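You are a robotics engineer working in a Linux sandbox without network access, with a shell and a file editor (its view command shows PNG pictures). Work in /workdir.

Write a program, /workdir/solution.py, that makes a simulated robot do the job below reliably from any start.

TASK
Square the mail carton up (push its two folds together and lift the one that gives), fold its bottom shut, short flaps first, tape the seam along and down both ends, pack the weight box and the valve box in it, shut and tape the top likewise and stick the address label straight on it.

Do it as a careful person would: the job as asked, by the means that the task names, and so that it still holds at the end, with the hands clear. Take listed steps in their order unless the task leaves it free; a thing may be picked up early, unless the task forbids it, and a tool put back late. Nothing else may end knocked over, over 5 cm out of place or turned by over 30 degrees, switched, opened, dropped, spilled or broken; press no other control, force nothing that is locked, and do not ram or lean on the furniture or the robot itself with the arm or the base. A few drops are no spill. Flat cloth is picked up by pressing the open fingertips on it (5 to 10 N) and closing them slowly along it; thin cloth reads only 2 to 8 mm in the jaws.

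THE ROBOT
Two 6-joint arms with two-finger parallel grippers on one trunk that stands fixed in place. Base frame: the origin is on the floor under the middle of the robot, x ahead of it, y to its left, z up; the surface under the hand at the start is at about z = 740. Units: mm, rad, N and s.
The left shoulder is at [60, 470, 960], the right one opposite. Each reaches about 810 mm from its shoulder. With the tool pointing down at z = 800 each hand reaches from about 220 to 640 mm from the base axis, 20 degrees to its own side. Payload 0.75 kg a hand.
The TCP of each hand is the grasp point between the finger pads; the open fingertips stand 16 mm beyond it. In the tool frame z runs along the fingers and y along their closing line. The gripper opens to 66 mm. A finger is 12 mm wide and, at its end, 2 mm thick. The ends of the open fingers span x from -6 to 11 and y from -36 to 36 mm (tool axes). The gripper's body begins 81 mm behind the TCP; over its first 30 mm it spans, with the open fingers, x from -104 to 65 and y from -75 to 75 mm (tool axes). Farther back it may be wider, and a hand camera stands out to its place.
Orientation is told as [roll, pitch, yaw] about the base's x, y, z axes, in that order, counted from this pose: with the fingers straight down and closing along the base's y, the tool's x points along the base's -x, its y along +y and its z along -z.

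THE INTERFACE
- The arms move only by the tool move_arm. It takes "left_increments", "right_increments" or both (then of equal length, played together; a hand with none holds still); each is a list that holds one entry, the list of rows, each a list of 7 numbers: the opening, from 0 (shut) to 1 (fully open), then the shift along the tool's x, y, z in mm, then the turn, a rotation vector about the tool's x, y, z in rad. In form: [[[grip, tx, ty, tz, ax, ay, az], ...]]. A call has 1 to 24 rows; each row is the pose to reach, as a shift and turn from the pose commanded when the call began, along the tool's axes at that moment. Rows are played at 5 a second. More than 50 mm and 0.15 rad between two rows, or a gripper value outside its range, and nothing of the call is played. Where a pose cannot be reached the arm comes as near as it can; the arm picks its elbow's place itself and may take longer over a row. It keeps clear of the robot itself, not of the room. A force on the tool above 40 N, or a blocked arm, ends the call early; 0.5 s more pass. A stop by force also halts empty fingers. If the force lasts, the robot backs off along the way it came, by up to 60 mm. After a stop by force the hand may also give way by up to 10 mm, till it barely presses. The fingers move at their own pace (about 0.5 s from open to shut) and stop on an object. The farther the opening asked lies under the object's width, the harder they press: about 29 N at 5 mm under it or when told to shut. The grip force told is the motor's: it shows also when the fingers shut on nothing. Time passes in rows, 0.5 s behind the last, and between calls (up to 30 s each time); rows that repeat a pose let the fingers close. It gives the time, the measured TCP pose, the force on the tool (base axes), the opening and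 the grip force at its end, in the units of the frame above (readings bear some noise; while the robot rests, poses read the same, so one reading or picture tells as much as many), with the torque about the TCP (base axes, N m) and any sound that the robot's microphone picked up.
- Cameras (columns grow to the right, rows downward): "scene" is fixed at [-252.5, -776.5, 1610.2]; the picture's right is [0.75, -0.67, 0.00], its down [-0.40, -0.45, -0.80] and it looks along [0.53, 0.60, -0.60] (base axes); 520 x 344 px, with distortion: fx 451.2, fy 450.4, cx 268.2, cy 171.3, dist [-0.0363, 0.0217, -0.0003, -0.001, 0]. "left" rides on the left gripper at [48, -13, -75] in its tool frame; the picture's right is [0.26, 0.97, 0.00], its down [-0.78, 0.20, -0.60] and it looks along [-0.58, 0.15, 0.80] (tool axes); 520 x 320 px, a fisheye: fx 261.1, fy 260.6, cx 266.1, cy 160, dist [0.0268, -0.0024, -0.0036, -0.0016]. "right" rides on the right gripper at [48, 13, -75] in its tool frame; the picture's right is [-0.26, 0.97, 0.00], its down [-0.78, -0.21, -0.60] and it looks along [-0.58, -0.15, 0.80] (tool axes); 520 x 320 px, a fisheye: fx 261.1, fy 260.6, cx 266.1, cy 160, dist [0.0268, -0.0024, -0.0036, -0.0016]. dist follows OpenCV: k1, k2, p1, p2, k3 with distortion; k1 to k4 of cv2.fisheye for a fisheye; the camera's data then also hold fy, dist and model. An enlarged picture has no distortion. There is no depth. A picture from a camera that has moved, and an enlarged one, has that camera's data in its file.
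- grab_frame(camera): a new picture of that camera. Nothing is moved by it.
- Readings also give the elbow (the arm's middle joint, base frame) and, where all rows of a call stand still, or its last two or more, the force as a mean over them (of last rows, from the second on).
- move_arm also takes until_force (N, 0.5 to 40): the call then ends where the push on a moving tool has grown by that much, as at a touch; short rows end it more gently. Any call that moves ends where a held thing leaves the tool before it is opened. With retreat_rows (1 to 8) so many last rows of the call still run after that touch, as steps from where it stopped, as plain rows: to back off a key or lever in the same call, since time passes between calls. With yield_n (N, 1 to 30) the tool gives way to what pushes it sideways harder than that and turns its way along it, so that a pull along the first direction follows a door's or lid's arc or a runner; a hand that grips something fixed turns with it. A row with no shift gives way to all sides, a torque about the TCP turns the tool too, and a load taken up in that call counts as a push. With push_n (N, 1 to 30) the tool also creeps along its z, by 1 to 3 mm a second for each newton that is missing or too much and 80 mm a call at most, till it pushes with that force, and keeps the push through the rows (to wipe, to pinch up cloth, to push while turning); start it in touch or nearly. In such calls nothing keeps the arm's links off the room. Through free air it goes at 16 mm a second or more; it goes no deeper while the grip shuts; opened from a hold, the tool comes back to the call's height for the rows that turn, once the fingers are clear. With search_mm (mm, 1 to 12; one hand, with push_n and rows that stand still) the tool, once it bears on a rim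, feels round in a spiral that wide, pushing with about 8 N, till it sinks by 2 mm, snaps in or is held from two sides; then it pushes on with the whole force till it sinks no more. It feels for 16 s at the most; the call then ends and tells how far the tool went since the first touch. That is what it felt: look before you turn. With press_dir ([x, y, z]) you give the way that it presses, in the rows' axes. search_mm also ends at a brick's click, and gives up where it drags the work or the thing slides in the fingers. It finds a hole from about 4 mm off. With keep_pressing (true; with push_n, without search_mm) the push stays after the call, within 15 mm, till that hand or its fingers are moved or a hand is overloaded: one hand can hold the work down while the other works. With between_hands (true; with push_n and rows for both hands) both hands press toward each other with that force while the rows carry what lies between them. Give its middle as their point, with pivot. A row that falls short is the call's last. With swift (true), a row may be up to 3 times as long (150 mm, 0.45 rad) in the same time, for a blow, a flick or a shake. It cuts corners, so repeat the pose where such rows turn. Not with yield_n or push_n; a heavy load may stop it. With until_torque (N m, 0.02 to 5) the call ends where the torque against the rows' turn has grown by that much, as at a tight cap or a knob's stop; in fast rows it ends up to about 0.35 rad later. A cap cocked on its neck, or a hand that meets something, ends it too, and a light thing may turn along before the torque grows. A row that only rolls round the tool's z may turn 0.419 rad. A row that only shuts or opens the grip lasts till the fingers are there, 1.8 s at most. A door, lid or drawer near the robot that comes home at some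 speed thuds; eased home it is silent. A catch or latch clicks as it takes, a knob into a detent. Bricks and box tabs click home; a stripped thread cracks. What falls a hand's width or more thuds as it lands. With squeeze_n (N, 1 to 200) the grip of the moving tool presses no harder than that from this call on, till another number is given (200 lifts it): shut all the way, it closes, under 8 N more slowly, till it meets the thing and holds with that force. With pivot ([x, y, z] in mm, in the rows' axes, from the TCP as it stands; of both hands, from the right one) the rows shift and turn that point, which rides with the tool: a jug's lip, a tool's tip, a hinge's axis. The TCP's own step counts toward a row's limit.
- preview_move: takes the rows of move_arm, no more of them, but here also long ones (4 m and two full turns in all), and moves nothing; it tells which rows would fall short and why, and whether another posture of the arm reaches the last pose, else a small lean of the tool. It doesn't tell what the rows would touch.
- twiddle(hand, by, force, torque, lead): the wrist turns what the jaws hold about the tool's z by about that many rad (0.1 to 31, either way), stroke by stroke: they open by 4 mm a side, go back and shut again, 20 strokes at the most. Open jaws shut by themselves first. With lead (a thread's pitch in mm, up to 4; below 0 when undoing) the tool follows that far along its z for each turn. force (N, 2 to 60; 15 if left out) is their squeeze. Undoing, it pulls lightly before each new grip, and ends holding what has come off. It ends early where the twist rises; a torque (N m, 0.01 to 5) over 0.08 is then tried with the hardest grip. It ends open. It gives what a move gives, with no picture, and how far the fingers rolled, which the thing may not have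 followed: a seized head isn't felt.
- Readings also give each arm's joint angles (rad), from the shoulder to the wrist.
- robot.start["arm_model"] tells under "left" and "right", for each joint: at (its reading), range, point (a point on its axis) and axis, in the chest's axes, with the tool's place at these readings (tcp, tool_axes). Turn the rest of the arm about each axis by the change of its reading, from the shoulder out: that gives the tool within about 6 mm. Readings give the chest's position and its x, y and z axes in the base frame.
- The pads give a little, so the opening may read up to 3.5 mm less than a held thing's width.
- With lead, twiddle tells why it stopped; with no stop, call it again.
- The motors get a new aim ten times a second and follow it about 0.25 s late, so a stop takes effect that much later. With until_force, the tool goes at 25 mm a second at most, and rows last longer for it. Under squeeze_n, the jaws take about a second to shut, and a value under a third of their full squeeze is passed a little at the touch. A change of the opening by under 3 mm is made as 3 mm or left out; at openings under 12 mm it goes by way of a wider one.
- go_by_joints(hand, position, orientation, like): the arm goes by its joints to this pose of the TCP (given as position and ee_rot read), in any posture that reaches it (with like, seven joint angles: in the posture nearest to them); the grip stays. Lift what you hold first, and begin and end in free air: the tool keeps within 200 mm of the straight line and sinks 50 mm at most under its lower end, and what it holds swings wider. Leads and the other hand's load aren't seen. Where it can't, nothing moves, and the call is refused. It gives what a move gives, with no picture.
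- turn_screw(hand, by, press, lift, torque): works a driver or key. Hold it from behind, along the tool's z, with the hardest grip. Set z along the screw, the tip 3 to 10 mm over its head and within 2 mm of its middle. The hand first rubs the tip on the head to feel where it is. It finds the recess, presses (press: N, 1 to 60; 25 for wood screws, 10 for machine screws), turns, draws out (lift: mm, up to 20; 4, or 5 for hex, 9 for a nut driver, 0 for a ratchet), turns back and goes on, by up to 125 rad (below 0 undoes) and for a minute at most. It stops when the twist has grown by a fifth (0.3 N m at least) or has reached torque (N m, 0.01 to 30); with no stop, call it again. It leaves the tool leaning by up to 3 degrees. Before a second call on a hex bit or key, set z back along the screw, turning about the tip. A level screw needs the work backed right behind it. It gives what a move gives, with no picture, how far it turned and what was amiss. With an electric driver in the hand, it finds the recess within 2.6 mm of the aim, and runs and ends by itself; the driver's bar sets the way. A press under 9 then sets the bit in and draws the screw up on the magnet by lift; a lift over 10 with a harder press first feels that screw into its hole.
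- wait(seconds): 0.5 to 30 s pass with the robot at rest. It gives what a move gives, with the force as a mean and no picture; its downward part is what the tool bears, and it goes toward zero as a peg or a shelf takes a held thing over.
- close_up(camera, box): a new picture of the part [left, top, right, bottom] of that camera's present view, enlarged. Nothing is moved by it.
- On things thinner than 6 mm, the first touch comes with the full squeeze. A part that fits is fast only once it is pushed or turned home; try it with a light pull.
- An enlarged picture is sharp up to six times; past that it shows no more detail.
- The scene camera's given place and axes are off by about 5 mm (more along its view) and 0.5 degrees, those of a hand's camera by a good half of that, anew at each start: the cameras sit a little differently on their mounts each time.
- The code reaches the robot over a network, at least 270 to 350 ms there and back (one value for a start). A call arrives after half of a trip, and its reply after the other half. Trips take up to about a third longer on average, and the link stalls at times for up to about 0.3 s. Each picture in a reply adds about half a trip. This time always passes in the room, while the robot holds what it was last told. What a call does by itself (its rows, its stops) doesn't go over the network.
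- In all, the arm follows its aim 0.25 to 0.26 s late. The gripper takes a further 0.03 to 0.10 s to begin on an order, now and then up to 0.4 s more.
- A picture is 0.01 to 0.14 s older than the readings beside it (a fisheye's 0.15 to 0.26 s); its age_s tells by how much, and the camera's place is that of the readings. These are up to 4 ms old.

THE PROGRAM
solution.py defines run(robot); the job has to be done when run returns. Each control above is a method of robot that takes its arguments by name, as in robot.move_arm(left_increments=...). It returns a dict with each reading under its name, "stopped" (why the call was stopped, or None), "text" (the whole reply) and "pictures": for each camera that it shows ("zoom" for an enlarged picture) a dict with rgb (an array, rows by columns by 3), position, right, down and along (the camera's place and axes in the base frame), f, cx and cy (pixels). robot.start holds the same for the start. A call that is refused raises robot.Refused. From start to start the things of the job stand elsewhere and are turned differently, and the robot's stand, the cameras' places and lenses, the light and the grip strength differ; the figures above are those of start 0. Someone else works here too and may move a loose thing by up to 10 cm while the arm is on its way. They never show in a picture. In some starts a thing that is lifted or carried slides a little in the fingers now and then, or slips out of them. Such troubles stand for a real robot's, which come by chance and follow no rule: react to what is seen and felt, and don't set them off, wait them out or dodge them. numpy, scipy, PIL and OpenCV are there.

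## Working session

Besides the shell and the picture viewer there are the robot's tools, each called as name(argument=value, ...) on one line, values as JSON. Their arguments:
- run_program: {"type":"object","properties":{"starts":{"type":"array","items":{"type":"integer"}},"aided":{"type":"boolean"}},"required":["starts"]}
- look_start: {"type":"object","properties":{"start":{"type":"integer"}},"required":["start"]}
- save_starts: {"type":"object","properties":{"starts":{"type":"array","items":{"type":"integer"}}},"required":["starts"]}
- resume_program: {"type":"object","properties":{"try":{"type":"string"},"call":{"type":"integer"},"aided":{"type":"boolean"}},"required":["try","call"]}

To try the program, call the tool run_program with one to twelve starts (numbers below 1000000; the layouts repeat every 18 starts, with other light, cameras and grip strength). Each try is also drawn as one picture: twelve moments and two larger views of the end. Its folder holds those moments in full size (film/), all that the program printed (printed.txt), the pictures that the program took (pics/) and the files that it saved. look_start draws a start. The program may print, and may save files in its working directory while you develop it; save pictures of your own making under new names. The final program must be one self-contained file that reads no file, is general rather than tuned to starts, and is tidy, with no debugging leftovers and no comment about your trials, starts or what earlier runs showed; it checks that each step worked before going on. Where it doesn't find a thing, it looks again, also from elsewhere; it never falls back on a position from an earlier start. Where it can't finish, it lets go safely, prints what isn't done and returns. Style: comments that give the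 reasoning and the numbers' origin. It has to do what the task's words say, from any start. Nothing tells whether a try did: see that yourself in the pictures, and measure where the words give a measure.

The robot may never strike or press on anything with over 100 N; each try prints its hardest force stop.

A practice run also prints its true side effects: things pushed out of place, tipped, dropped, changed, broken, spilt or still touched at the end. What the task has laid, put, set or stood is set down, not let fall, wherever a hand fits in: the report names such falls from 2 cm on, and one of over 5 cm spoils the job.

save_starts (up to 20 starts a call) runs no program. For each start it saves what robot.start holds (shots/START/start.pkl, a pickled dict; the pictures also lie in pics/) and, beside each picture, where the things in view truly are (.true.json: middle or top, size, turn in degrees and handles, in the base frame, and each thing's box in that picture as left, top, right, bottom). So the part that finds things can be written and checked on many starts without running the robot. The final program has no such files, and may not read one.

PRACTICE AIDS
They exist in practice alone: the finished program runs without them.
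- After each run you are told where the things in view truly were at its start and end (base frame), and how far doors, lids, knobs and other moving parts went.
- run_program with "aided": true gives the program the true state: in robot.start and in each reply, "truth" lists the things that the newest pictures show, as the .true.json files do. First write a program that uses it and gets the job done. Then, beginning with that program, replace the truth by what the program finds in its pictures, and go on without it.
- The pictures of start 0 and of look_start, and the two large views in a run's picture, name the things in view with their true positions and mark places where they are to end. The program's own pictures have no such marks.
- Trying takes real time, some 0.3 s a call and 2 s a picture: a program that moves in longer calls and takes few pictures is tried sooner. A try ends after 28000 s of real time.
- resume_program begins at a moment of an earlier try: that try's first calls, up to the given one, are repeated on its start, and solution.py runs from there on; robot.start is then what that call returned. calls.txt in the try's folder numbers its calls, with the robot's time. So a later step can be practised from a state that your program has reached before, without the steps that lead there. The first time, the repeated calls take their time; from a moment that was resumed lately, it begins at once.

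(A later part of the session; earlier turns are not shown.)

run_program(starts=[83,84,86,87,89,90,91,92,93,94,95,96])

```text
start 83: the program ran to its end; ended at 1682 s after 718 calls; force stops 6, the hardest at 40 N; side effects: none; picture: runs/093_start83/film.png
truly, at the start (base frame, mm): mail carton middle [374.0, -161.0, 742.0], turned -71.0 degrees; weight box middle [400.0, 108.0, 758.0], turned -105.0 degrees; mail carton inside top [332.0, -176.0, 828.0], turned -71.0 degrees; valve box middle [284.0, 93.0, 760.0], turned -54.0 degrees; address label middle [502.0, 154.0, 815.0], turned -82.0 degrees; mail carton left bottom flap middle [277.0, -158.0, 749.0], turned to 0.0 degrees (shut 90.0, open 0.0); mail carton left wall middle [362.0, -128.0, 749.0], turned to 2.0 degrees (shut 90.0, open 0.0); mail carton front bottom flap middle [285.0, -192.0, 742.0], turned to 0.0 degrees (shut 90.0, open 0.0); mail carton left top flap middle [447.0, -98.0, 749.0], turned to 0.0 degrees (shut 90.0, open 0.0); mail carton front top flap middle [462.0, -130.0, 742.0], turned to 0.0 degrees (shut 90.0, open 0.0); mail carton back wall middle [430.0, -321.0, 752.0], turned to 178.0 degrees (shut 90.0, open 0.0); mail carton back bottom flap middle [342.0, -352.0, 752.0], turned to 0.0 degrees (shut 90.0, open 0.0); mail carton back top flap middle [519.0, -290.0, 752.0], turned to 0.0 degrees (shut 90.0, open 0.0); mail carton right bottom flap middle [357.0, -384.0, 745.0], turned to -0.0 degrees (shut 90.0, open 0.0); mail carton right wall middle [442.0, -355.0, 745.0], turned to 2.0 degrees (shut 90.0, open 0.0); label feeder middle [528.0, 157.0, 777.0], turned -82.0 degrees
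truly, at the end (base frame, mm): mail carton middle [501.0, -156.0, 792.0], turned -61.0 degrees; address label middle [382.0, -217.0, 845.0], turned -152.0 degrees; red tape gun middle [449.0, -582.0, 769.0], turned 11.0 degrees; mail carton right top flap middle [462.0, -267.0, 837.0], turned to 93.1 degrees (shut 90.0, open 0.0); mail carton right wall middle [483.0, -304.0, 792.0], turned to 89.8 degrees (shut 90.0, open 0.0); mail carton back top flap middle [386.0, -219.0, 843.0], turned to 90.4 degrees (shut 90.0, open 0.0); mail carton back wall middle [348.0, -239.0, 792.0], turned to 90.2 degrees (shut 90.0, open 0.0); label feeder middle [528.0, 157.0, 777.0], turned -82.0 degrees
truly, parts that move: mail carton left bottom flap turns from 90 (shut) to 0 (open) degrees: 0 at the start, 0 to 147.2 on the way, 89.7 at the end; mail carton left wall turns from 90 (shut) to 0 (open) degrees: 2 at the start, 2 to 134.3 on the way, 89.8 at the end; mail carton front bottom flap turns from 90 (shut) to 0 (open) degrees: 0 at the start, 0 to 90.6 on the way, 90 at the end; mail carton left top flap turns from 90 (shut) to 0 (open) degrees: 0 at the start, 0 to 147.6 on the way, 92.1 at the end; mail carton front top flap turns from 90 (shut) to 0 (open) degrees: 0 at the start, -41.7 to 90.5 on the way, 90.4 at the end; mail carton back wall turns from 90 (shut) to 0 (open) degrees: 178 at the start, 45.7 to 178 on the way, 90.2 at the end; mail carton back bottom flap turns from 90 (shut) to 0 (open) degrees: 0 at the start, 0 to 90.6 on the way, 90 at the end; mail carton back top flap turns from 90 (shut) to 0 (open) degrees: 0 at the start, -42.6 to 90.5 on the way, 90.4 at the end
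Trouble: an arm was stopped on its way.
Trouble: a hand is not free.
Trouble: a hand is not free.
Trouble: a hand is not free.

start 84: the program ran to its end; ended at 1540 s after 667 calls; force stops 1, the hardest at 40 N; side effects: none; picture: runs/093_start84/film.png
truly, at the start (base frame, mm): weight box middle [445.0, 105.0, 758.0], turned -110.0 degrees; mail carton inside top [419.0, -115.0, 828.0], turned -92.0 degrees; valve box middle [322.0, 81.0, 760.0], turned -76.0 degrees; address label middle [576.0, 208.0, 815.0], turned -75.0 degrees; mail carton front bottom flap middle [370.0, -114.0, 742.0], turned to 0.0 degrees (shut 90.0, open 0.0); mail carton left bottom flap middle [375.0, -79.0, 749.0], turned to 0.0 degrees (shut 90.0, open 0.0); mail carton back bottom flap middle [365.0, -284.0, 752.0], turned to 0.0 degrees (shut 90.0, open 0.0); mail carton left wall middle [465.0, -82.0, 749.0], turned to 2.0 degrees (shut 90.0, open 0.0); mail carton back wall middle [458.0, -286.0, 752.0], turned to 178.0 degrees (shut 90.0, open 0.0); mail carton right bottom flap middle [367.0, -319.0, 745.0], turned to -0.0 degrees (shut 90.0, open 0.0); mail carton right wall middle [457.0, -322.0, 745.0], turned to 2.0 degrees (shut 90.0, open 0.0); mail carton front top flap middle [557.0, -120.0, 742.0], turned to 0.0 degrees (shut 90.0, open 0.0); mail carton left top flap middle [555.0, -84.0, 749.0], turned to 0.0 degrees (shut 90.0, open 0.0); mail carton back top flap middle [552.0, -289.0, 752.0], turned to 0.0 degrees (shut 90.0, open 0.0); mail carton right top flap middle [547.0, -324.0, 745.0], turned to -0.0 degrees (shut 90.0, open 0.0); label feeder middle [602.0, 215.0, 777.0], turned -75.0 degrees
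truly, at the end (base frame, mm): mail carton middle [491.0, -158.0, 792.0], turned -62.0 degrees; address label middle [377.0, -221.0, 845.0], turned -152.0 degrees; red tape gun middle [461.0, -530.0, 769.0], turned 22.0 degrees; mail carton right top flap middle [452.0, -271.0, 837.0], turned to 93.2 degrees (shut 90.0, open 0.0); mail carton right wall middle [473.0, -309.0, 792.0], turned to 88.6 degrees (shut 90.0, open 0.0); mail carton back top flap middle [378.0, -224.0, 843.0], turned to 90.3 degrees (shut 90.0, open 0.0); mail carton back wall middle [340.0, -244.0, 792.0], turned to 91.4 degrees (shut 90.0, open 0.0); label feeder middle [602.0, 215.0, 777.0], turned -75.0 degrees
truly, parts that move: mail carton front bottom flap turns from 90 (shut) to 0 (open) degrees: 0 at the start, 0 to 90.4 on the way, 90 at the end; mail carton left bottom flap turns from 90 (shut) to 0 (open) degrees: 0 at the start, 0 to 147.4 on the way, 89.7 at the end; mail carton back bottom flap turns from 90 (shut) to 0 (open) degrees: 0 at the start, 0 to 90.4 on the way, 90 at the end; mail carton left wall turns from 90 (shut) to 0 (open) degrees: 2 at the start, 2 to 132.4 on the way, 88.6 at the end; mail carton back wall turns from 90 (shut) to 0 (open) degrees: 178 at the start, 47.6 to 178 on the way, 91.4 at the end; mail carton right bottom flap turns from 90 (shut) to 0 (open) degrees: -0 at the start, -0 to 153.4 on the way, 89.8 at the end; mail carton right wall turns from 90 (shut) to 0 (open) degrees: 2 at the start, 2 to 132.4 on the way, 88.6 at the end; mail carton front top flap turns from 90 (shut) to 0 (open) degrees: 0 at the start, -42.9 to 90.4 on the way, 90.3 at the end
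Trouble: an arm was stopped on its way.

start 86: the program ran to its end; ended at 1868 s after 796 calls; force stops 0; side effects: none; picture: runs/093_start86/film.png
truly, at the start (base frame, mm): mail carton middle [474.0, -75.0, 742.0], turned -88.0 degrees; weight box middle [413.0, 220.0, 758.0], turned -70.0 degrees; mail carton inside top [429.0, -77.0, 828.0], turned -88.0 degrees; valve box middle [265.0, 31.0, 760.0], turned -89.0 degrees; address label middle [541.0, 166.0, 815.0], turned -106.0 degrees; label feeder middle [566.0, 159.0, 777.0], turned -106.0 degrees; mail carton left bottom flap middle [382.0, -43.0, 749.0], turned to 0.0 degrees (shut 90.0, open 0.0); mail carton front bottom flap middle [380.0, -79.0, 742.0], turned to 0.0 degrees (shut 90.0, open 0.0); mail carton back bottom flap middle [387.0, -248.0, 752.0], turned to 0.0 degrees (shut 90.0, open 0.0); mail carton left wall middle [472.0, -40.0, 749.0], turned to 2.0 degrees (shut 90.0, open 0.0); mail carton right bottom flap middle [393.0, -283.0, 745.0], turned to -0.0 degrees (shut 90.0, open 0.0); mail carton left top flap middle [562.0, -36.0, 749.0], turned to 0.0 degrees (shut 90.0, open 0.0); mail carton back wall middle [481.0, -244.0, 752.0], turned to 178.0 degrees (shut 90.0, open 0.0); mail carton right wall middle [482.0, -280.0, 745.0], turned to 2.0 degrees (shut 90.0, open 0.0); mail carton front top flap middle [568.0, -71.0, 742.0], turned to 0.0 degrees (shut 90.0, open 0.0)
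truly, at the end (base frame, mm): mail carton middle [484.0, -159.0, 792.0], turned -63.0 degrees; address label middle [443.0, -180.0, 845.0], turned -153.0 degrees; red tape gun middle [486.0, -428.0, 769.0], turned -8.0 degrees; mail carton right top flap middle [442.0, -270.0, 837.0], turned to 93.3 degrees (shut 90.0, open 0.0); mail carton right wall middle [462.0, -308.0, 792.0], turned to 89.1 degrees (shut 90.0, open 0.0); mail carton back top flap middle [369.0, -220.0, 843.0], turned to 90.3 degrees (shut 90.0, open 0.0); mail carton back wall middle [330.0, -239.0, 792.0], turned to 90.9 degrees (shut 90.0, open 0.0); label feeder middle [566.0, 159.0, 777.0], turned -106.0 degrees; mail carton front top flap middle [446.0, -179.0, 843.0], turned to 90.3 degrees (shut 90.0, open 0.0)
truly, parts that move: mail carton left bottom flap turns from 90 (shut) to 0 (open) degrees: 0 at the start, 0 to 147.6 on the way, 89.7 at the end; mail carton front bottom flap turns from 90 (shut) to 0 (open) degrees: 0 at the start, 0 to 90.5 on the way, 90 at the end; mail carton back bottom flap turns from 90 (shut) to 0 (open) degrees: 0 at the start, 0 to 90.4 on the way, 90 at the end; mail carton left wall turns from 90 (shut) to 0 (open) degrees: 2 at the start, 2 to 132.9 on the way, 89.1 at the end; mail carton right bottom flap turns from 90 (shut) to 0 (open) degrees: -0 at the start, -0 to 153.1 on the way, 89.9 at the end; mail carton left top flap turns from 90 (shut) to 0 (open) degrees: 0 at the start, 0 to 148 on the way, 91.3 at the end; mail carton back wall turns from 90 (shut) to 0 (open) degrees: 178 at the start, 47.1 to 178 on the way, 90.9 at the end; mail carton right wall turns from 90 (shut) to 0 (open) degrees: 2 at the start, 2 to 132.9 on the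 way, 89.1 at the end
Trouble: the tape did not take all along.
Trouble: the tape did not take all along.

start 87: the program ran to its end; ended at 1498 s after 656 calls; force stops 2, the hardest at 40 N; side effects: none; picture: runs/093_start87/film.png
truly, at the start (base frame, mm): mail carton middle [440.0, -15.0, 742.0], turned -90.0 degrees; weight box middle [448.0, 301.0, 758.0], turned 141.0 degrees; mail carton inside top [395.0, -15.0, 828.0], turned -90.0 degrees; valve box middle [328.0, 313.0, 760.0], turned 105.0 degrees; address label middle [565.0, 230.0, 815.0], turned -90.0 degrees; label feeder middle [591.0, 230.0, 777.0], turned -90.0 degrees; mail carton front bottom flap middle [346.0, -15.0, 742.0], turned to 0.0 degrees (shut 90.0, open 0.0); mail carton left bottom flap middle [350.0, 20.0, 749.0], turned to 0.0 degrees (shut 90.0, open 0.0); mail carton left wall middle [440.0, 20.0, 749.0], turned to 2.0 degrees (shut 90.0, open 0.0); mail carton back bottom flap middle [346.0, -185.0, 752.0], turned to 0.0 degrees (shut 90.0, open 0.0); mail carton back wall middle [440.0, -185.0, 752.0], turned to 178.0 degrees (shut 90.0, open 0.0); mail carton left top flap middle [530.0, 20.0, 749.0], turned to 0.0 degrees (shut 90.0, open 0.0); mail carton front top flap middle [534.0, -15.0, 742.0], turned to 0.0 degrees (shut 90.0, open 0.0); mail carton back top flap middle [534.0, -185.0, 752.0], turned to 0.0 degrees (shut 90.0, open 0.0)
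truly, at the end (base frame, mm): mail carton middle [498.0, -158.0, 792.0], turned -62.0 degrees; address label middle [461.0, -178.0, 845.0], turned -152.0 degrees; red tape gun middle [424.0, -476.0, 769.0], turned 8.0 degrees; label feeder middle [409.0, 247.0, 777.0], turned -84.0 degrees; mail carton right top flap middle [458.0, -270.0, 837.0], turned to 93.2 degrees (shut 90.0, open 0.0); mail carton right wall middle [479.0, -308.0, 792.0], turned to 88.8 degrees (shut 90.0, open 0.0); mail carton back top flap middle [384.0, -222.0, 843.0], turned to 90.3 degrees (shut 90.0, open 0.0); mail carton back wall middle [346.0, -242.0, 792.0], turned to 91.2 degrees (shut 90.0, open 0.0); mail carton front top flap middle [460.0, -178.0, 843.0], turned to 90.3 degrees (shut 90.0, open 0.0)
truly, parts that move: mail carton front bottom flap turns from 90 (shut) to 0 (open) degrees: 0 at the start, 0 to 90.5 on the way, 90 at the end; mail carton left bottom flap turns from 90 (shut) to 0 (open) degrees: 0 at the start, 0 to 147.2 on the way, 89.7 at the end; mail carton left wall turns from 90 (shut) to 0 (open) degrees: 2 at the start, 2 to 131.6 on the way, 88.8 at the end; mail carton back bottom flap turns from 90 (shut) to 0 (open) degrees: 0 at the start, 0 to 90.4 on the way, 90 at the end; mail carton back wall turns from 90 (shut) to 0 (open) degrees: 178 at the start, 48.4 to 178 on the way, 91.2 at the end; mail carton left top flap turns from 90 (shut) to 0 (open) degrees: 0 at the start, 0 to 147.1 on the way, 91.1 at the end; mail carton front top flap turns from 90 (shut) to 0 (open) degrees: 0 at the start, -40.5 to 90.4 on the way, 90.3 at the end; mail carton back top flap turns from 90 (shut) to 0 (open) degrees: 0 at the start, -43 to 90.4 on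 the way, 90.3 at the end
Trouble: a place is out of reach.
Trouble: an arm was stopped on its way.

start 89: the program ran to its end; ended at 1142 s after 439 calls; force stops 0; side effects: none; picture: runs/093_start89/film.png
truly, at the start (base frame, mm): mail carton middle [381.0, -145.0, 742.0], turned -53.0 degrees; weight box middle [376.0, 64.0, 758.0], turned 58.0 degrees; mail carton inside top [345.0, -172.0, 828.0], turned -53.0 degrees; valve box middle [257.0, 77.0, 760.0], turned 102.0 degrees; address label middle [541.0, 78.0, 815.0], turned -89.0 degrees; mail carton left bottom flap middle [288.0, -170.0, 749.0], turned to 0.0 degrees (shut 90.0, open 0.0); mail carton left top flap middle [433.0, -63.0, 749.0], turned to 0.0 degrees (shut 90.0, open 0.0); label feeder middle [567.0, 79.0, 777.0], turned -89.0 degrees; mail carton front bottom flap middle [306.0, -201.0, 742.0], turned to 0.0 degrees (shut 90.0, open 0.0); mail carton left wall middle [360.0, -117.0, 749.0], turned to 2.0 degrees (shut 90.0, open 0.0); mail carton front top flap middle [457.0, -89.0, 742.0], turned to 0.0 degrees (shut 90.0, open 0.0); mail carton back bottom flap middle [407.0, -337.0, 752.0], turned to 0.0 degrees (shut 90.0, open 0.0); mail carton back wall middle [483.0, -281.0, 752.0], turned to 178.0 degrees (shut 90.0, open 0.0); mail carton right bottom flap middle [431.0, -363.0, 745.0], turned to -0.0 degrees (shut 90.0, open 0.0); mail carton back top flap middle [558.0, -226.0, 752.0], turned to 0.0 degrees (shut 90.0, open 0.0)
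truly, at the end (base frame, mm): mail carton middle [370.0, -280.0, 876.0], turned -43.0 degrees; weight box middle [364.0, 220.0, 758.0], turned 0.0 degrees; mail carton inside top [429.0, -216.0, 921.0], turned -43.0 degrees; valve box middle [364.0, 401.0, 760.0], turned -179.0 degrees; address label middle [541.0, 78.0, 815.0], turned -89.0 degrees; red tape gun middle [462.0, -584.0, 769.0], turned 37.0 degrees; mail carton front bottom flap middle [399.0, -248.0, 927.0], turned to 90.3 degrees (shut 90.0, open 0.0); mail carton right bottom flap middle [489.0, -270.0, 921.0], turned to 93.0 degrees (shut 90.0, open 0.0); mail carton right wall middle [520.0, -300.0, 876.0], turned to 88.7 degrees (shut 90.0, open 0.0); mail carton front top flap middle [371.0, -279.0, 783.0], turned to 1.0 degrees (shut 90.0, open 0.0); mail carton back bottom flap middle [461.0, -186.0, 927.0], turned to 90.4 degrees (shut 90.0, open 0.0); mail carton right top flap middle [520.0, -300.0, 787.0], turned to 0.0 degrees (shut 90.0, open 0.0); mail carton left bottom flap middle [372.0, -164.0, 922.0], turned to 91.3 degrees (shut 90.0, open 0.0)
truly, parts that move: mail carton left bottom flap turns from 90 (shut) to 0 (open) degrees: 0 at the start, 0 to 146.9 on the way, 91.3 at the end; mail carton left top flap turns from 90 (shut) to 0 (open) degrees: 0 at the start, 0 to 0 on the way, 0 at the end; mail carton front bottom flap turns from 90 (shut) to 0 (open) degrees: 0 at the start, 0 to 90.4 on the way, 90.3 at the end; mail carton left wall turns from 90 (shut) to 0 (open) degrees: 2 at the start, 2 to 133.5 on the way, 88.7 at the end; mail carton front top flap turns from 90 (shut) to 0 (open) degrees: 0 at the start, 0 to 2.4 on the way, 1 at the end; mail carton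 back bottom flap turns from 90 (shut) to 0 (open) degrees: 0 at the start, 0 to 90.4 on the way, 90.4 at the end; mail carton back wall turns from 90 (shut) to 0 (open) degrees: 178 at the start, 46.5 to 178 on the way, 91.3 at the end; mail carton right bottom flap turns from 90 (shut) to 0 (open) degrees: -0 at the start, -0 to 152.6 on the way, 93 at the end
Trouble: the carton did not slide along.
Trouble: the carton did not slide along.
Trouble: the carton did not slide along.
Trouble: a place is out of reach.
Trouble: a place is out of reach.
Trouble: a place is out of reach.
Trouble: a place is out of reach.
Trouble: a place is out of reach.
Not done: turn it upright, spread the top flaps, pack the weight box, pack the valve box, fold the short top flaps, shut and tape the top, stick the label on, put the tape gun back, see that the label sits straight, take the hands away.

start 90: the program ran to its end; ended at 1543 s after 660 calls; force stops 0; side effects: none; picture: runs/093_start90/film.png
truly, at the start (base frame, mm): mail carton middle [361.0, -46.0, 742.0], turned -85.0 degrees; weight box middle [398.0, 185.0, 758.0], turned 102.0 degrees; mail carton inside top [316.0, -50.0, 828.0], turned -85.0 degrees; valve box middle [276.0, 158.0, 760.0], turned -118.0 degrees; address label middle [548.0, 103.0, 815.0], turned -57.0 degrees; mail carton back wall middle [374.0, -216.0, 752.0], turned to 178.0 degrees (shut 90.0, open 0.0); mail carton back top flap middle [468.0, -208.0, 752.0], turned to 0.0 degrees (shut 90.0, open 0.0); mail carton front top flap middle [454.0, -39.0, 742.0], turned to 0.0 degrees (shut 90.0, open 0.0); mail carton left wall middle [358.0, -11.0, 749.0], turned to 2.0 degrees (shut 90.0, open 0.0); mail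 carton back bottom flap middle [280.0, -223.0, 752.0], turned to 0.0 degrees (shut 90.0, open 0.0); mail carton left top flap middle [447.0, -4.0, 749.0], turned to 0.0 degrees (shut 90.0, open 0.0); mail carton front bottom flap middle [267.0, -54.0, 742.0], turned to 0.0 degrees (shut 90.0, open 0.0); mail carton left bottom flap middle [268.0, -19.0, 749.0], turned to 0.0 degrees (shut 90.0, open 0.0); label feeder middle [570.0, 117.0, 777.0], turned -57.0 degrees; red tape gun middle [457.0, -500.0, 769.0], turned 24.0 degrees; leaflet middle [812.0, -125.0, 873.0], turned -95.0 degrees
truly, at the end (base frame, mm): mail carton middle [492.0, -157.0, 792.0], turned -60.0 degrees; address label middle [454.0, -178.0, 845.0], turned -150.0 degrees; red tape gun middle [465.0, -502.0, 769.0], turned 23.0 degrees; mail carton right top flap middle [457.0, -269.0, 837.0], turned to 93.5 degrees (shut 90.0, open 0.0); mail carton right wall middle [478.0, -306.0, 792.0], turned to 89.6 degrees (shut 90.0, open 0.0); mail carton back top flap middle [380.0, -223.0, 843.0], turned to 90.4 degrees (shut 90.0, open 0.0); mail carton back wall middle [343.0, -244.0, 792.0], turned to 90.4 degrees (shut 90.0, open 0.0)
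truly, parts that move: mail carton back wall turns from 90 (shut) to 0 (open) degrees: 178 at the start, 46.7 to 178 on the way, 90.4 at the end; mail carton back top flap turns from 90 (shut) to 0 (open) degrees: 0 at the start, -43.6 to 90.5 on the way, 90.4 at the end; mail carton front top flap turns from 90 (shut) to 0 (open) degrees: 0 at the start, -41.7 to 90.5 on the way, 90.4 at the end; mail carton left wall turns from 90 (shut) to 0 (open) degrees: 2 at the start, 2 to 133.3 on the way, 89.6 at the end; mail carton back bottom flap turns from 90 (shut) to 0 (open) degrees: 0 at the start, 0 to 90.5 on the way, 90 at the end; mail carton left top flap turns from 90 (shut) to 0 (open) degrees: 0 at the start, 0 to 146.9 on the way, 92.3 at the end; mail carton front bottom flap turns from 90 (shut) to 0 (open) degrees: 0 at the start, 0 to 90.5 on the way, 90 at the end; mail carton left bottom flap turns from 90 (shut) to 0 (open) degrees: 0 at the start, 0 to 146.8 on the way, 89.7 at the end

start 91: the program ran to its end; ended at 1428 s after 618 calls; force stops 0; side effects: none; picture: runs/093_start91/film.png
truly, at the start (base frame, mm): mail carton middle [390.0, -115.0, 742.0], turned -90.0 degrees; weight box middle [392.0, 224.0, 758.0], turned 154.0 degrees; mail carton inside top [345.0, -115.0, 828.0], turned -90.0 degrees; valve box middle [342.0, 80.0, 760.0], turned 106.0 degrees; address label middle [515.0, 130.0, 815.0], turned -90.0 degrees; mail carton left bottom flap middle [300.0, -80.0, 749.0], turned to 0.0 degrees (shut 90.0, open 0.0); mail carton front bottom flap middle [296.0, -115.0, 742.0], turned to 0.0 degrees (shut 90.0, open 0.0); mail carton left wall middle [390.0, -80.0, 749.0], turned to 2.0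 degrees (shut 90.0, open 0.0); mail carton back bottom flap middle [296.0, -285.0, 752.0], turned to 0.0 degrees (shut 90.0, open 0.0); mail carton back wall middle [390.0, -285.0, 752.0], turned to 178.0 degrees (shut 90.0, open 0.0); mail carton left top flap middle [480.0, -80.0, 749.0], turned to 0.0 degrees (shut 90.0, open 0.0); mail carton front top flap middle [484.0, -115.0, 742.0], turned to 0.0 degrees (shut 90.0, open 0.0); mail carton right bottom flap middle [300.0, -320.0, 745.0], turned to -0.0 degrees (shut 90.0, open 0.0); mail carton right wall middle [390.0, -320.0, 745.0], turned to 2.0 degrees (shut 90.0, open 0.0); mail carton back top flap middle [484.0, -285.0, 752.0], turned to 0.0 degrees (shut 90.0, open 0.0); label feeder middle [541.0, 130.0, 777.0], turned -90.0 degrees
truly, at the end (base frame, mm): mail carton middle [495.0, -161.0, 792.0], turned -61.0 degrees; address label middle [380.0, -223.0, 845.0], turned -152.0 degrees; red tape gun middle [374.0, -558.0, 769.0], turned 8.0 degrees; mail carton right top flap middle [457.0, -273.0, 837.0], turned to 92.8 degrees (shut 90.0, open 0.0); mail carton right wall middle [479.0, -311.0, 792.0], turned to 88.9 degrees (shut 90.0, open 0.0); mail carton back top flap middle [382.0, -226.0, 843.0], turned to 90.3 degrees (shut 90.0, open 0.0); mail carton back wall middle [345.0, -247.0, 792.0], turned to 91.1 degrees (shut 90.0, open 0.0)
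truly, parts that move: mail carton left bottom flap turns from 90 (shut) to 0 (open) degrees: 0 at the start, 0 to 147.3 on the way, 89.7 at the end; mail carton front bottom flap turns from 90 (shut) to 0 (open) degrees: 0 at the start, 0 to 90.5 on the way, 90 at the end; mail carton left wall turns from 90 (shut) to 0 (open) degrees: 2 at the start, 2 to 133.3 on the way, 88.9 at the end; mail carton back bottom flap turns from 90 (shut) to 0 (open) degrees: 0 at the start, 0 to 90.4 on the way, 90 at the end; mail carton back wall turns from 90 (shut) to 0 (open) degrees: 178 at the start, 46.7 to 178 on the way, 91.1 at the end; mail carton left top flap turns from 90 (shut) to 0 (open) degrees: 0 at the start, 0 to 146.9 on the way, 90.6 at the end; mail carton front top flap turns from 90 (shut) to 0 (open) degrees: 0 at the start, -42 to 90.4 on the way, 90.3 at the end; mail carton right bottom flap turns from 90 (shut) to 0 (open) degrees: -0 at the start, -0 to 152.8 on the way, 89.7 at the end

start 92: the program ran to its end; ended at 1425 s after 609 calls; force stops 0; side effects: none; picture: runs/093_start92/film.png
truly, at the start (base frame, mm): mail carton middle [390.0, -115.0, 742.0], turned -90.0 degrees; weight box middle [400.0, 64.0, 758.0], turned 26.0 degrees; mail carton inside top [345.0, -115.0, 828.0], turned -90.0 degrees; valve box middle [287.0, 93.0, 760.0], turned -92.0 degrees; address label middle [515.0, 130.0, 815.0], turned -90.0 degrees; mail carton left bottom flap middle [300.0, -80.0, 749.0], turned to 0.0 degrees (shut 90.0, open 0.0); mail carton front bottom flap middle [296.0, -115.0, 742.0], turned to 0.0 degrees (shut 90.0, open 0.0); mail carton left wall middle [390.0, -80.0, 749.0], turned to 2.0 degrees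 (shut 90.0, open 0.0); mail carton back bottom flap middle [296.0, -285.0, 752.0], turned to 0.0 degrees (shut 90.0, open 0.0); mail carton left top flap middle [480.0, -80.0, 749.0], turned to 0.0 degrees (shut 90.0, open 0.0); mail carton back wall middle [390.0, -285.0, 752.0], turned to 178.0 degrees (shut 90.0, open 0.0); mail carton front top flap middle [484.0, -115.0, 742.0], turned to 0.0 degrees (shut 90.0, open 0.0); mail carton back top flap middle [484.0, -285.0, 752.0], turned to 0.0 degrees (shut 90.0, open 0.0); label feeder middle [541.0, 130.0, 777.0], turned -90.0 degrees
truly, at the end (base frame, mm): mail carton middle [492.0, -158.0, 792.0], turned -62.0 degrees; address label middle [454.0, -176.0, 845.0], turned -153.0 degrees; red tape gun middle [374.0, -557.0, 769.0], turned 8.0 degrees; mail carton right top flap middle [451.0, -268.0, 837.0], turned to 93.0 degrees (shut 90.0, open 0.0); mail carton right wall middle [471.0, -306.0, 792.0], turned to 89.5 degrees (shut 90.0, open 0.0); mail carton back top flap middle [377.0, -219.0, 843.0], turned to 90.4 degrees (shut 90.0, open 0.0); mail carton back wall middle [338.0, -239.0, 792.0], turned to 90.5 degrees (shut 90.0, open 0.0)
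truly, parts that move: mail carton left bottom flap turns from 90 (shut) to 0 (open) degrees: 0 at the start, 0 to 147.2 on the way, 89.7 at the end; mail carton front bottom flap turns from 90 (shut) to 0 (open) degrees: 0 at the start, 0 to 90.5 on the way, 90 at the end; mail carton left wall turns from 90 (shut) to 0 (open) degrees: 2 at the start, 2 to 133.3 on the way, 89.5 at the end; mail carton back bottom flap turns from 90 (shut) to 0 (open) degrees: 0 at the start, 0 to 90.4 on the way, 90 at the end; mail carton left top flap turns from 90 (shut) to 0 (open) degrees: 0 at the start, 0 to 147.1 on the way, 92.1 at the end; mail carton back wall turns from 90 (shut) to 0 (open) degrees: 178 at the start, 46.7 to 178 on the way, 90.5 at the end; mail carton front top flap turns from 90 (shut) to 0 (open) degrees: 0 at the start, -41.5 to 90.5 on the way, 90.4 at the end; mail carton back top flap turns from 90 (shut) to 0 (open) degrees: 0 at the start, -41.5 to 90.5 on the way, 90.4 at the end

start 93: the program ran to its end; ended at 1573 s after 706 calls; force stops 0; side effects: none; picture: runs/093_start93/film.png
truly, at the start (base frame, mm): mail carton middle [390.0, -115.0, 742.0], turned -90.0 degrees; weight box middle [420.0, 183.0, 758.0], turned -107.0 degrees; mail carton inside top [345.0, -115.0, 828.0], turned -90.0 degrees; valve box middle [277.0, 147.0, 760.0], turned 64.0 degrees; address label middle [515.0, 130.0, 815.0], turned -90.0 degrees; mail carton left bottom flap middle [300.0, -80.0, 749.0], turned to 0.0 degrees (shut 90.0, open 0.0); mail carton front bottom flap middle [296.0, -115.0, 742.0], turned to 0.0 degrees (shut 90.0, open 0.0); mail carton left wall middle [390.0, -80.0, 749.0], turned to 2.0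 degrees (shut 90.0, open 0.0); mail carton back bottom flap middle [296.0, -285.0, 752.0], turned to 0.0 degrees (shut 90.0, open 0.0); mail carton back wall middle [390.0, -285.0, 752.0], turned to 178.0 degrees (shut 90.0, open 0.0); mail carton left top flap middle [480.0, -80.0, 749.0], turned to 0.0 degrees (shut 90.0, open 0.0); mail carton front top flap middle [484.0, -115.0, 742.0], turned to 0.0 degrees (shut 90.0, open 0.0); mail carton right bottom flap middle [300.0, -320.0, 745.0], turned to -0.0 degrees (shut 90.0, open 0.0); mail carton right wall middle [390.0, -320.0, 745.0], turned to 2.0 degrees (shut 90.0, open 0.0); mail carton back top flap middle [484.0, -285.0, 752.0], turned to 0.0 degrees (shut 90.0, open 0.0); mail carton right top flap middle [480.0, -320.0, 745.0], turned to -0.0 degrees (shut 90.0, open 0.0)
truly, at the end (base frame, mm): mail carton middle [497.0, -160.0, 792.0], turned -62.0 degrees; address label middle [376.0, -221.0, 845.0], turned -154.0 degrees; red tape gun middle [364.0, -557.0, 769.0], turned 10.0 degrees; mail carton right top flap middle [457.0, -272.0, 837.0], turned to 93.1 degrees (shut 90.0, open 0.0); mail carton right wall middle [478.0, -310.0, 792.0], turned to 89.1 degrees (shut 90.0, open 0.0); mail carton back top flap middle [383.0, -224.0, 843.0], turned to 90.3 degrees (shut 90.0, open 0.0); mail carton back wall middle [345.0, -244.0, 792.0], turned to 90.9 degrees (shut 90.0, open 0.0); mail carton front top flap middle [459.0, -181.0, 843.0], turned to 90.3 degrees (shut 90.0, open 0.0)
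truly, parts that move: mail carton left bottom flap turns from 90 (shut) to 0 (open) degrees: 0 at the start, 0 to 147.4 on the way, 89.7 at the end; mail carton front bottom flap turns from 90 (shut) to 0 (open) degrees: 0 at the start, 0 to 90.5 on the way, 90.2 at the end; mail carton left wall turns from 90 (shut) to 0 (open) degrees: 2 at the start, 2 to 134 on the way, 89.1 at the end; mail carton back bottom flap turns from 90 (shut) to 0 (open) degrees: 0 at the start, 0 to 90.4 on the way, 90 at the end; mail carton back wall turns from 90 (shut) to 0 (open) degrees: 178 at the start, 46 to 178 on the way, 90.9 at the end; mail carton left top flap turns from 90 (shut) to 0 (open) degrees: 0 at the start, 0 to 146.9 on the way, 91.1 at the end; mail carton front top flap turns from 90 (shut) to 0 (open) degrees: 0 at the start, -40.9 to 90.4 on the way, 90.3 at the end; mail carton right bottom flap turns from 90 (shut) to 0 (open) degrees: -0 at the start, -0 to 153 on the way, 89.7 at the end
Trouble: the carton has moved.
Trouble: the weight box has moved.

start 94: the program ran to its end; ended at 1632 s after 734 calls; force stops 0; side effects: none; picture: runs/093_start94/film.png
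truly, at the start (base frame, mm): mail carton middle [490.0, -65.0, 742.0], turned -90.0 degrees; weight box middle [406.0, 116.0, 758.0], turned 19.0 degrees; mail carton inside top [445.0, -65.0, 828.0], turned -90.0 degrees; valve box middle [373.0, 236.0, 760.0], turned -99.0 degrees; address label middle [615.0, 180.0, 815.0], turned -90.0 degrees; label feeder middle [641.0, 180.0, 777.0], turned -90.0 degrees; mail carton front bottom flap middle [396.0, -65.0, 742.0], turned to 0.0 degrees (shut 90.0, open 0.0); mail carton left bottom flap middle [400.0, -30.0, 749.0], turned to 0.0 degrees (shut 90.0, open 0.0); mail carton back bottom flap middle [396.0, -235.0, 752.0], turned to 0.0 degrees (shut 90.0, open 0.0); mail carton left wall middle [490.0, -30.0, 749.0], turned to 2.0 degrees (shut 90.0, open 0.0); mail carton right bottom flap middle [400.0, -270.0, 745.0], turned to -0.0 degrees (shut 90.0, open 0.0); mail carton back wall middle [490.0, -235.0, 752.0], turned to 178.0 degrees (shut 90.0, open 0.0); mail carton right wall middle [490.0, -270.0, 745.0], turned to 2.0 degrees (shut 90.0, open 0.0); mail carton left top flap middle [580.0, -30.0, 749.0], turned to 0.0 degrees (shut 90.0, open 0.0); mail carton front top flap middle [584.0, -65.0, 742.0], turned to 0.0 degrees (shut 90.0, open 0.0); mail carton back top flap middle [584.0, -235.0, 752.0], turned to 0.0 degrees (shut 90.0, open 0.0)
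truly, at the end (base frame, mm): mail carton middle [492.0, -157.0, 792.0], turned -62.0 degrees; address label middle [374.0, -222.0, 845.0], turned -151.0 degrees; red tape gun middle [475.0, -507.0, 769.0], turned 9.0 degrees; mail carton right top flap middle [452.0, -270.0, 837.0], turned to 93.1 degrees (shut 90.0, open 0.0); mail carton right wall middle [474.0, -308.0, 792.0], turned to 87.9 degrees (shut 90.0, open 0.0); mail carton back top flap middle [380.0, -223.0, 843.0], turned to 90.3 degrees (shut 90.0, open 0.0); mail carton back wall middle [342.0, -244.0, 792.0], turned to 92.1 degrees (shut 90.0, open 0.0)
truly, parts that move: mail carton front bottom flap turns from 90 (shut) to 0 (open) degrees: 0 at the start, 0 to 90.4 on the way, 90.1 at the end; mail carton left bottom flap turns from 90 (shut) to 0 (open) degrees: 0 at the start, 0 to 147.3 on the way, 89.7 at the end; mail carton back bottom flap turns from 90 (shut) to 0 (open) degrees: 0 at the start, 0 to 90.4 on the way, 90 at the end; mail carton left wall turns from 90 (shut) to 0 (open) degrees: 2 at the start, 2 to 132.7 on the way, 87.9 at the end; mail carton right bottom flap turns from 90 (shut) to 0 (open) degrees: -0 at the start, -0 to 153.3 on the way, 89.8 at the end; mail carton back wall turns from 90 (shut) to 0 (open) degrees: 178 at the start, 47.3 to 178 on the way, 92.1 at the end; mail carton right wall turns from 90 (shut) to 0 (open) degrees: 2 at the start, 2 to 132.7 on the way, 87.9 at the end; mail carton left top flap turns from 90 (shut) to 0 (open) degrees: 0 at the start, 0 to 147.2 on the way, 90.2 at the end
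Trouble: the weight box has moved.

start 95: the program ran to its end; ended at 1636 s after 705 calls; force stops 0; side effects: none; picture: runs/093_start95/film.png
truly, at the start (base frame, mm): mail carton middle [380.0, -94.0, 742.0], turned -75.0 degrees; weight box middle [400.0, 222.0, 758.0], turned -134.0 degrees; mail carton inside top [337.0, -105.0, 828.0], turned -75.0 degrees; valve box middle [362.0, 101.0, 760.0], turned 174.0 degrees; address label middle [637.0, 123.0, 815.0], turned -117.0 degrees; mail carton left bottom flap middle [284.0, -83.0, 749.0], turned to 0.0 degrees (shut 90.0, open 0.0); mail carton left wall middle [371.0, -60.0, 749.0], turned to 2.0 degrees (shut 90.0, open 0.0); mail carton front bottom flap middle [289.0, -118.0, 742.0], turned to 0.0 degrees (shut 90.0, open 0.0); mail carton left top flap middle [458.0, -36.0, 749.0], turned to 0.0 degrees (shut 90.0, open 0.0); mail carton front top flap middle [471.0, -69.0, 742.0], turned to 0.0 degrees (shut 90.0, open 0.0); mail carton back wall middle [424.0, -258.0, 752.0], turned to 178.0 degrees (shut 90.0, open 0.0); mail carton back bottom flap middle [333.0, -282.0, 752.0], turned to 0.0 degrees (shut 90.0, open 0.0); mail carton right bottom flap middle [346.0, -315.0, 745.0], turned to -0.0 degrees (shut 90.0, open 0.0); mail carton right wall middle [433.0, -292.0, 745.0], turned to 2.0 degrees (shut 90.0, open 0.0); mail carton back top flap middle [515.0, -233.0, 752.0], turned to 0.0 degrees (shut 90.0, open 0.0); mail carton right top flap middle [520.0, -268.0, 745.0], turned to -0.0 degrees (shut 90.0, open 0.0)
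truly, at the end (base frame, mm): mail carton middle [498.0, -163.0, 792.0], turned -63.0 degrees; address label middle [462.0, -183.0, 845.0], turned -154.0 degrees; red tape gun middle [534.0, -584.0, 769.0], turned 10.0 degrees; mail carton right top flap middle [456.0, -275.0, 837.0], turned to 92.9 degrees (shut 90.0, open 0.0); mail carton right wall middle [476.0, -313.0, 792.0], turned to 88.4 degrees (shut 90.0, open 0.0); mail carton back top flap middle [383.0, -226.0, 843.0], turned to 90.3 degrees (shut 90.0, open 0.0); mail carton back wall middle [345.0, -246.0, 792.0], turned to 91.6 degrees (shut 90.0, open 0.0); mail carton front top flap middle [459.0, -183.0, 843.0], turned to 90.3 degrees (shut 90.0, open 0.0)
truly, parts that move: mail carton left bottom flap turns from 90 (shut) to 0 (open) degrees: 0 at the start, 0 to 147 on the way, 89.7 at the end; mail carton left wall turns from 90 (shut) to 0 (open) degrees: 2 at the start, 2 to 133.1 on the way, 88.4 at the end; mail carton front bottom flap turns from 90 (shut) to 0 (open) degrees: 0 at the start, -0.1 to 90.6 on the way, 90 at the end; mail carton left top flap turns from 90 (shut) to 0 (open) degrees: 0 at the start, 0 to 146.3 on the way, 90.3 at the end; mail carton front top flap turns from 90 (shut) to 0 (open) degrees: 0 at the start, -39.5 to 90.3 on the way, 90.3 at the end; mail carton back wall turns from 90 (shut) to 0 (open) degrees: 178 at the start, 46.9 to 178 on the way, 91.6 at the end; mail carton back bottom flap turns from 90 (shut) to 0 (open) degrees: 0 at the start, 0 to 90.6 on the way, 90 at the end; mail carton right bottom flap turns from 90 (shut) to 0 (open) degrees: -0 at the start, -0 to 153 on the way, 89.7 at the end
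Trouble: the valve box has moved.
Trouble: an arm was stopped on its way.
Trouble: an arm was stopped on its way.

start 96: the program ran to its end; ended at 1467 s after 625 calls; force stops 0; side effects: none; picture: runs/093_start96/film.png
truly, at the start (base frame, mm): mail carton middle [390.0, -215.0, 742.0], turned -90.0 degrees; weight box middle [355.0, 58.0, 758.0], turned 87.0 degrees; mail carton inside top [345.0, -215.0, 828.0], turned -90.0 degrees; valve box middle [280.0, 20.0, 760.0], turned -86.0 degrees; address label middle [515.0, 30.0, 815.0], turned -90.0 degrees; mail carton back wall middle [390.0, -385.0, 752.0], turned to 178.0 degrees (shut 90.0, open 0.0); mail carton back bottom flap middle [296.0, -385.0, 752.0], turned to 0.0 degrees (shut 90.0, open 0.0); mail carton front bottom flap middle [296.0, -215.0, 742.0], turned to 0.0 degrees (shut 90.0, open 0.0); mail carton back top flap middle [484.0, -385.0, 752.0], turned to 0.0 degrees (shut 90.0, open 0.0); mail carton left wall middle [390.0, -180.0, 749.0], turned to 2.0 degrees (shut 90.0, open 0.0); mail carton left bottom flap middle [300.0, -180.0, 749.0], turned to 0.0 degrees (shut 90.0, open 0.0); label feeder middle [541.0, 30.0, 777.0], turned -90.0 degrees; mail carton front top flap middle [484.0, -215.0, 742.0], turned to 0.0 degrees (shut 90.0, open 0.0); mail carton left top flap middle [480.0, -180.0, 749.0], turned to 0.0 degrees (shut 90.0, open 0.0); red tape gun middle [364.0, -656.0, 769.0], turned 10.0 degrees
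truly, at the end (base frame, mm): mail carton middle [480.0, -159.0, 792.0], turned -62.0 degrees; address label middle [442.0, -176.0, 845.0], turned -151.0 degrees; red tape gun middle [370.0, -659.0, 769.0], turned 8.0 degrees; mail carton right top flap middle [442.0, -267.0, 837.0], turned to 93.5 degrees (shut 90.0, open 0.0); mail carton right wall middle [461.0, -306.0, 792.0], turned to 91.4 degrees (shut 90.0, open 0.0); mail carton back top flap middle [364.0, -218.0, 843.0], turned to 90.2 degrees (shut 90.0, open 0.0); mail carton back wall middle [326.0, -238.0, 792.0], turned to 88.6 degrees (shut 90.0, open 0.0); mail carton front top flap middle [442.0, -180.0, 843.0], turned to 90.3 degrees (shut 90.0, open 0.0)
truly, parts that move: mail carton back wall turns from 90 (shut) to 0 (open) degrees: 178 at the start, 45 to 178 on the way, 88.6 at the end; mail carton back bottom flap turns from 90 (shut) to 0 (open) degrees: 0 at the start, 0 to 90.3 on the way, 90 at the end; mail carton front bottom flap turns from 90 (shut) to 0 (open) degrees: 0 at the start, 0 to 90.4 on the way, 90 at the end; mail carton back top flap turns from 90 (shut) to 0 (open) degrees: 0 at the start, -44.7 to 90.3 on the way, 90.2 at the end; mail carton left wall turns from 90 (shut) to 0 (open) degrees: 2 at the start, 2 to 135 on the way, 91.4 at the end; mail carton left bottom flap turns from 90 (shut) to 0 (open) degrees: 0 at the start, 0 to 147.4 on the way, 89.7 at the end; mail carton front top flap turns from 90 (shut) to 0 (open) degrees: 0 at the start, -42.6 to 90.4 on the way, 90.3 at the end; mail carton left top flap turns from 90 (shut) to 0 (open) degrees: 0 at the start, 0 to 146.7 on the way, 90.9 at the end
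Trouble: the weight box has moved.
```

View /workdir/runs/093_start87/film.png

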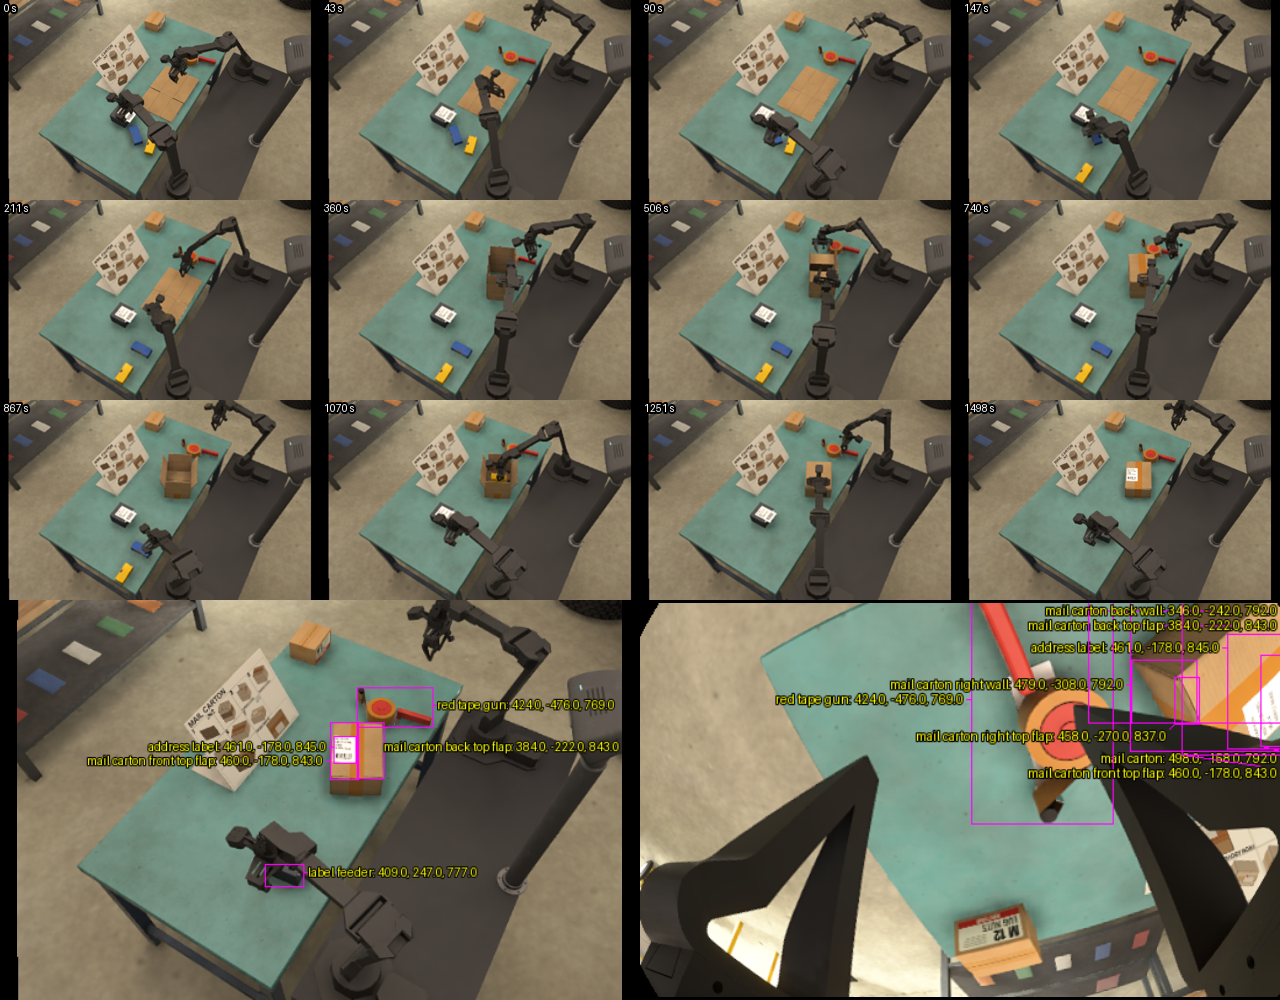

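```bash
cd /workdir && ls runs/093_start87 runs/093_start87/film; ls runs/093_start87/pics | wc -l; head -5 runs/093_start87/calls.txt | cut -c1-300; grep -n -i "stop\|block" runs/093_start87/calls.txt | cut -c1-300 | head -20
```

```text
runs/093_start87:
calls.txt
film
film.png
pics
printed.txt
solution.py

runs/093_start87/film:
00_0s.png
01_43s.png
02_90s.png
03_147s.png
04_211s.png
05_360s.png
06_506s.png
07_740s.png
08_867s.png
09_1070s.png
10_1251s.png
11_1498s.png
420
1 2.3 s move_arm
2 7.0 s move_arm
3 7.3 s grab_frame
4 12.3 s move_arm
5 12.6 s grab_frame
```

```bash
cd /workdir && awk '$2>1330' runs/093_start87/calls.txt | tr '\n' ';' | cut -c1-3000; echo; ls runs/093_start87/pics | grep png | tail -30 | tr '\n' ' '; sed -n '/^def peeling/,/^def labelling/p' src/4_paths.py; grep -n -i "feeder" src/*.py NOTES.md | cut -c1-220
```

```text
584 1330.7 s move_arm;585 1332.3 s move_arm;586 1335.1 s move_arm;587 1340.7 s move_arm;588 1343.1 s move_arm;589 1348.9 s move_arm;590 1351.8 s move_arm;591 1357.5 s move_arm;592 1359.6 s move_arm;593 1364.0 s move_arm;594 1365.9 s move_arm;595 1368.0 s move_arm;596 1370.4 s move_arm;597 1373.5 s move_arm;598 1379.1 s move_arm;599 1382.3 s move_arm;600 1382.7 s grab_frame;601 1383.1 s grab_frame;602 1383.6 s close_up;603 1388.2 s move_arm;604 1388.5 s grab_frame;605 1388.9 s grab_frame;606 1389.4 s close_up;607 1394.3 s move_arm;608 1397.2 s move_arm;609 1397.6 s grab_frame;610 1398.1 s close_up;611 1401.4 s move_arm;612 1403.0 s go_by_joints;613 1405.8 s move_arm;614 1406.1 s grab_frame;615 1406.6 s close_up;616 1408.7 s move_arm;617 1409.7 s move_arm;618 1410.8 s move_arm;619 1413.2 s move_arm;620 1415.2 s move_arm;621 1419.3 s move_arm;622 1420.3 s move_arm;623 1423.5 s move_arm;624 1425.7 s move_arm;625 1427.2 s go_by_joints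;626 1430.3 s move_arm;627 1431.4 s move_arm;628 1434.8 s move_arm;629 1435.1 s grab_frame;630 1435.6 s grab_frame;631 1436.0 s close_up;632 1440.7 s move_arm;633 1441.7 s move_arm;634 1444.6 s move_arm;635 1444.8 s grab_frame;636 1445.3 s close_up;637 1446.0 s close_up;638 1447.6 s move_arm;639 1452.8 s move_arm;640 1455.6 s move_arm;641 1458.6 s move_arm;642 1460.9 s move_arm;643 1462.3 s move_arm;644 1467.2 s move_arm;645 1470.8 s move_arm;646 1474.4 s move_arm;647 1479.1 s move_arm;648 1479.4 s grab_frame;649 1479.8 s close_up;650 1484.8 s move_arm;651 1487.4 s move_arm;652 1487.7 s grab_frame;653 1488.2 s grab_frame;654 1488.6 s close_up;655 1493.3 s move_arm;656 1497.6 s move_arm;

605_right.png 606_zoom.png 609_right.png 610_zoom.png 615_right.png 616_zoom.png 626_left.png 627_right.png 628_zoom.png 658_left.png 659_right.png 660_zoom.png 662_right.png 663_left.png 665_zoom.png 668_left.png 669_zoom.png 673_left.png 674_zoom.png 688_right.png 689_left.png 690_zoom.png 694_right.png 695_zoom.png 696_zoom.png 708_right.png 709_zoom.png 712_left.png 713_right.png 714_zoom.png def peeling(x, skew):
    """Pinches the label's free end, the hand turned by `skew`, and draws it off back and up."""
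    edge = Place((*Place(x, 0).at(-LABEL_HALF[0], 0, 0)[:2], x[2]), LABEL_Z)

    def at(grip, *points):
        return {'left': [label_aim(edge, (a, a * np.tan(skew) * (a < -30), z), 0.3, skew, grip) for a, z in points]}

    return {'above': at(0.4, (-40, 60)), 'near': at(0.4, (-20, 2)), 'grip': at(0.4, (PINCH, -3)),
            'lift': at(0, (16, 5), (10, 15), (0, 30), (-20, 60), (-25, 130))}


def labelling(carton, across, skew, deeper=0, aside=0):
src/3_things.py:77:LABEL_Z = TABLE + 75          # height of the label on its feeder
src/3_things.py:82:    """The label, whose white blooms by 1 mm; its x points from the free end into the feeder."""
src/3_things.py:105:def feeder(x):
src/3_things.py:106:    """The feeder and the label's free end, which is rigid and must not be pressed on."""
src/4_paths.py:55:    arc round the front wall, which the left hand lets slide by `shift`, away from the feeder.
src/6_look.py:57:            self.things[name] = box(name, x) if name in BOXES else feeder(x)
src/7_job.py:115:        """The boxes lie where the left hand has to work, so they are put beyond the feeder."""
src/7_job.py:561:            with suppress(Trouble):       # if it is still on the feeder, the pinch has missed
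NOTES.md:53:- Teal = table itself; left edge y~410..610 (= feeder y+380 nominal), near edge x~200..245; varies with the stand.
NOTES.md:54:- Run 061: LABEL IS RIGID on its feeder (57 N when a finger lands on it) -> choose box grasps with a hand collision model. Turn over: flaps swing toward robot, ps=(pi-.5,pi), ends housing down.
```

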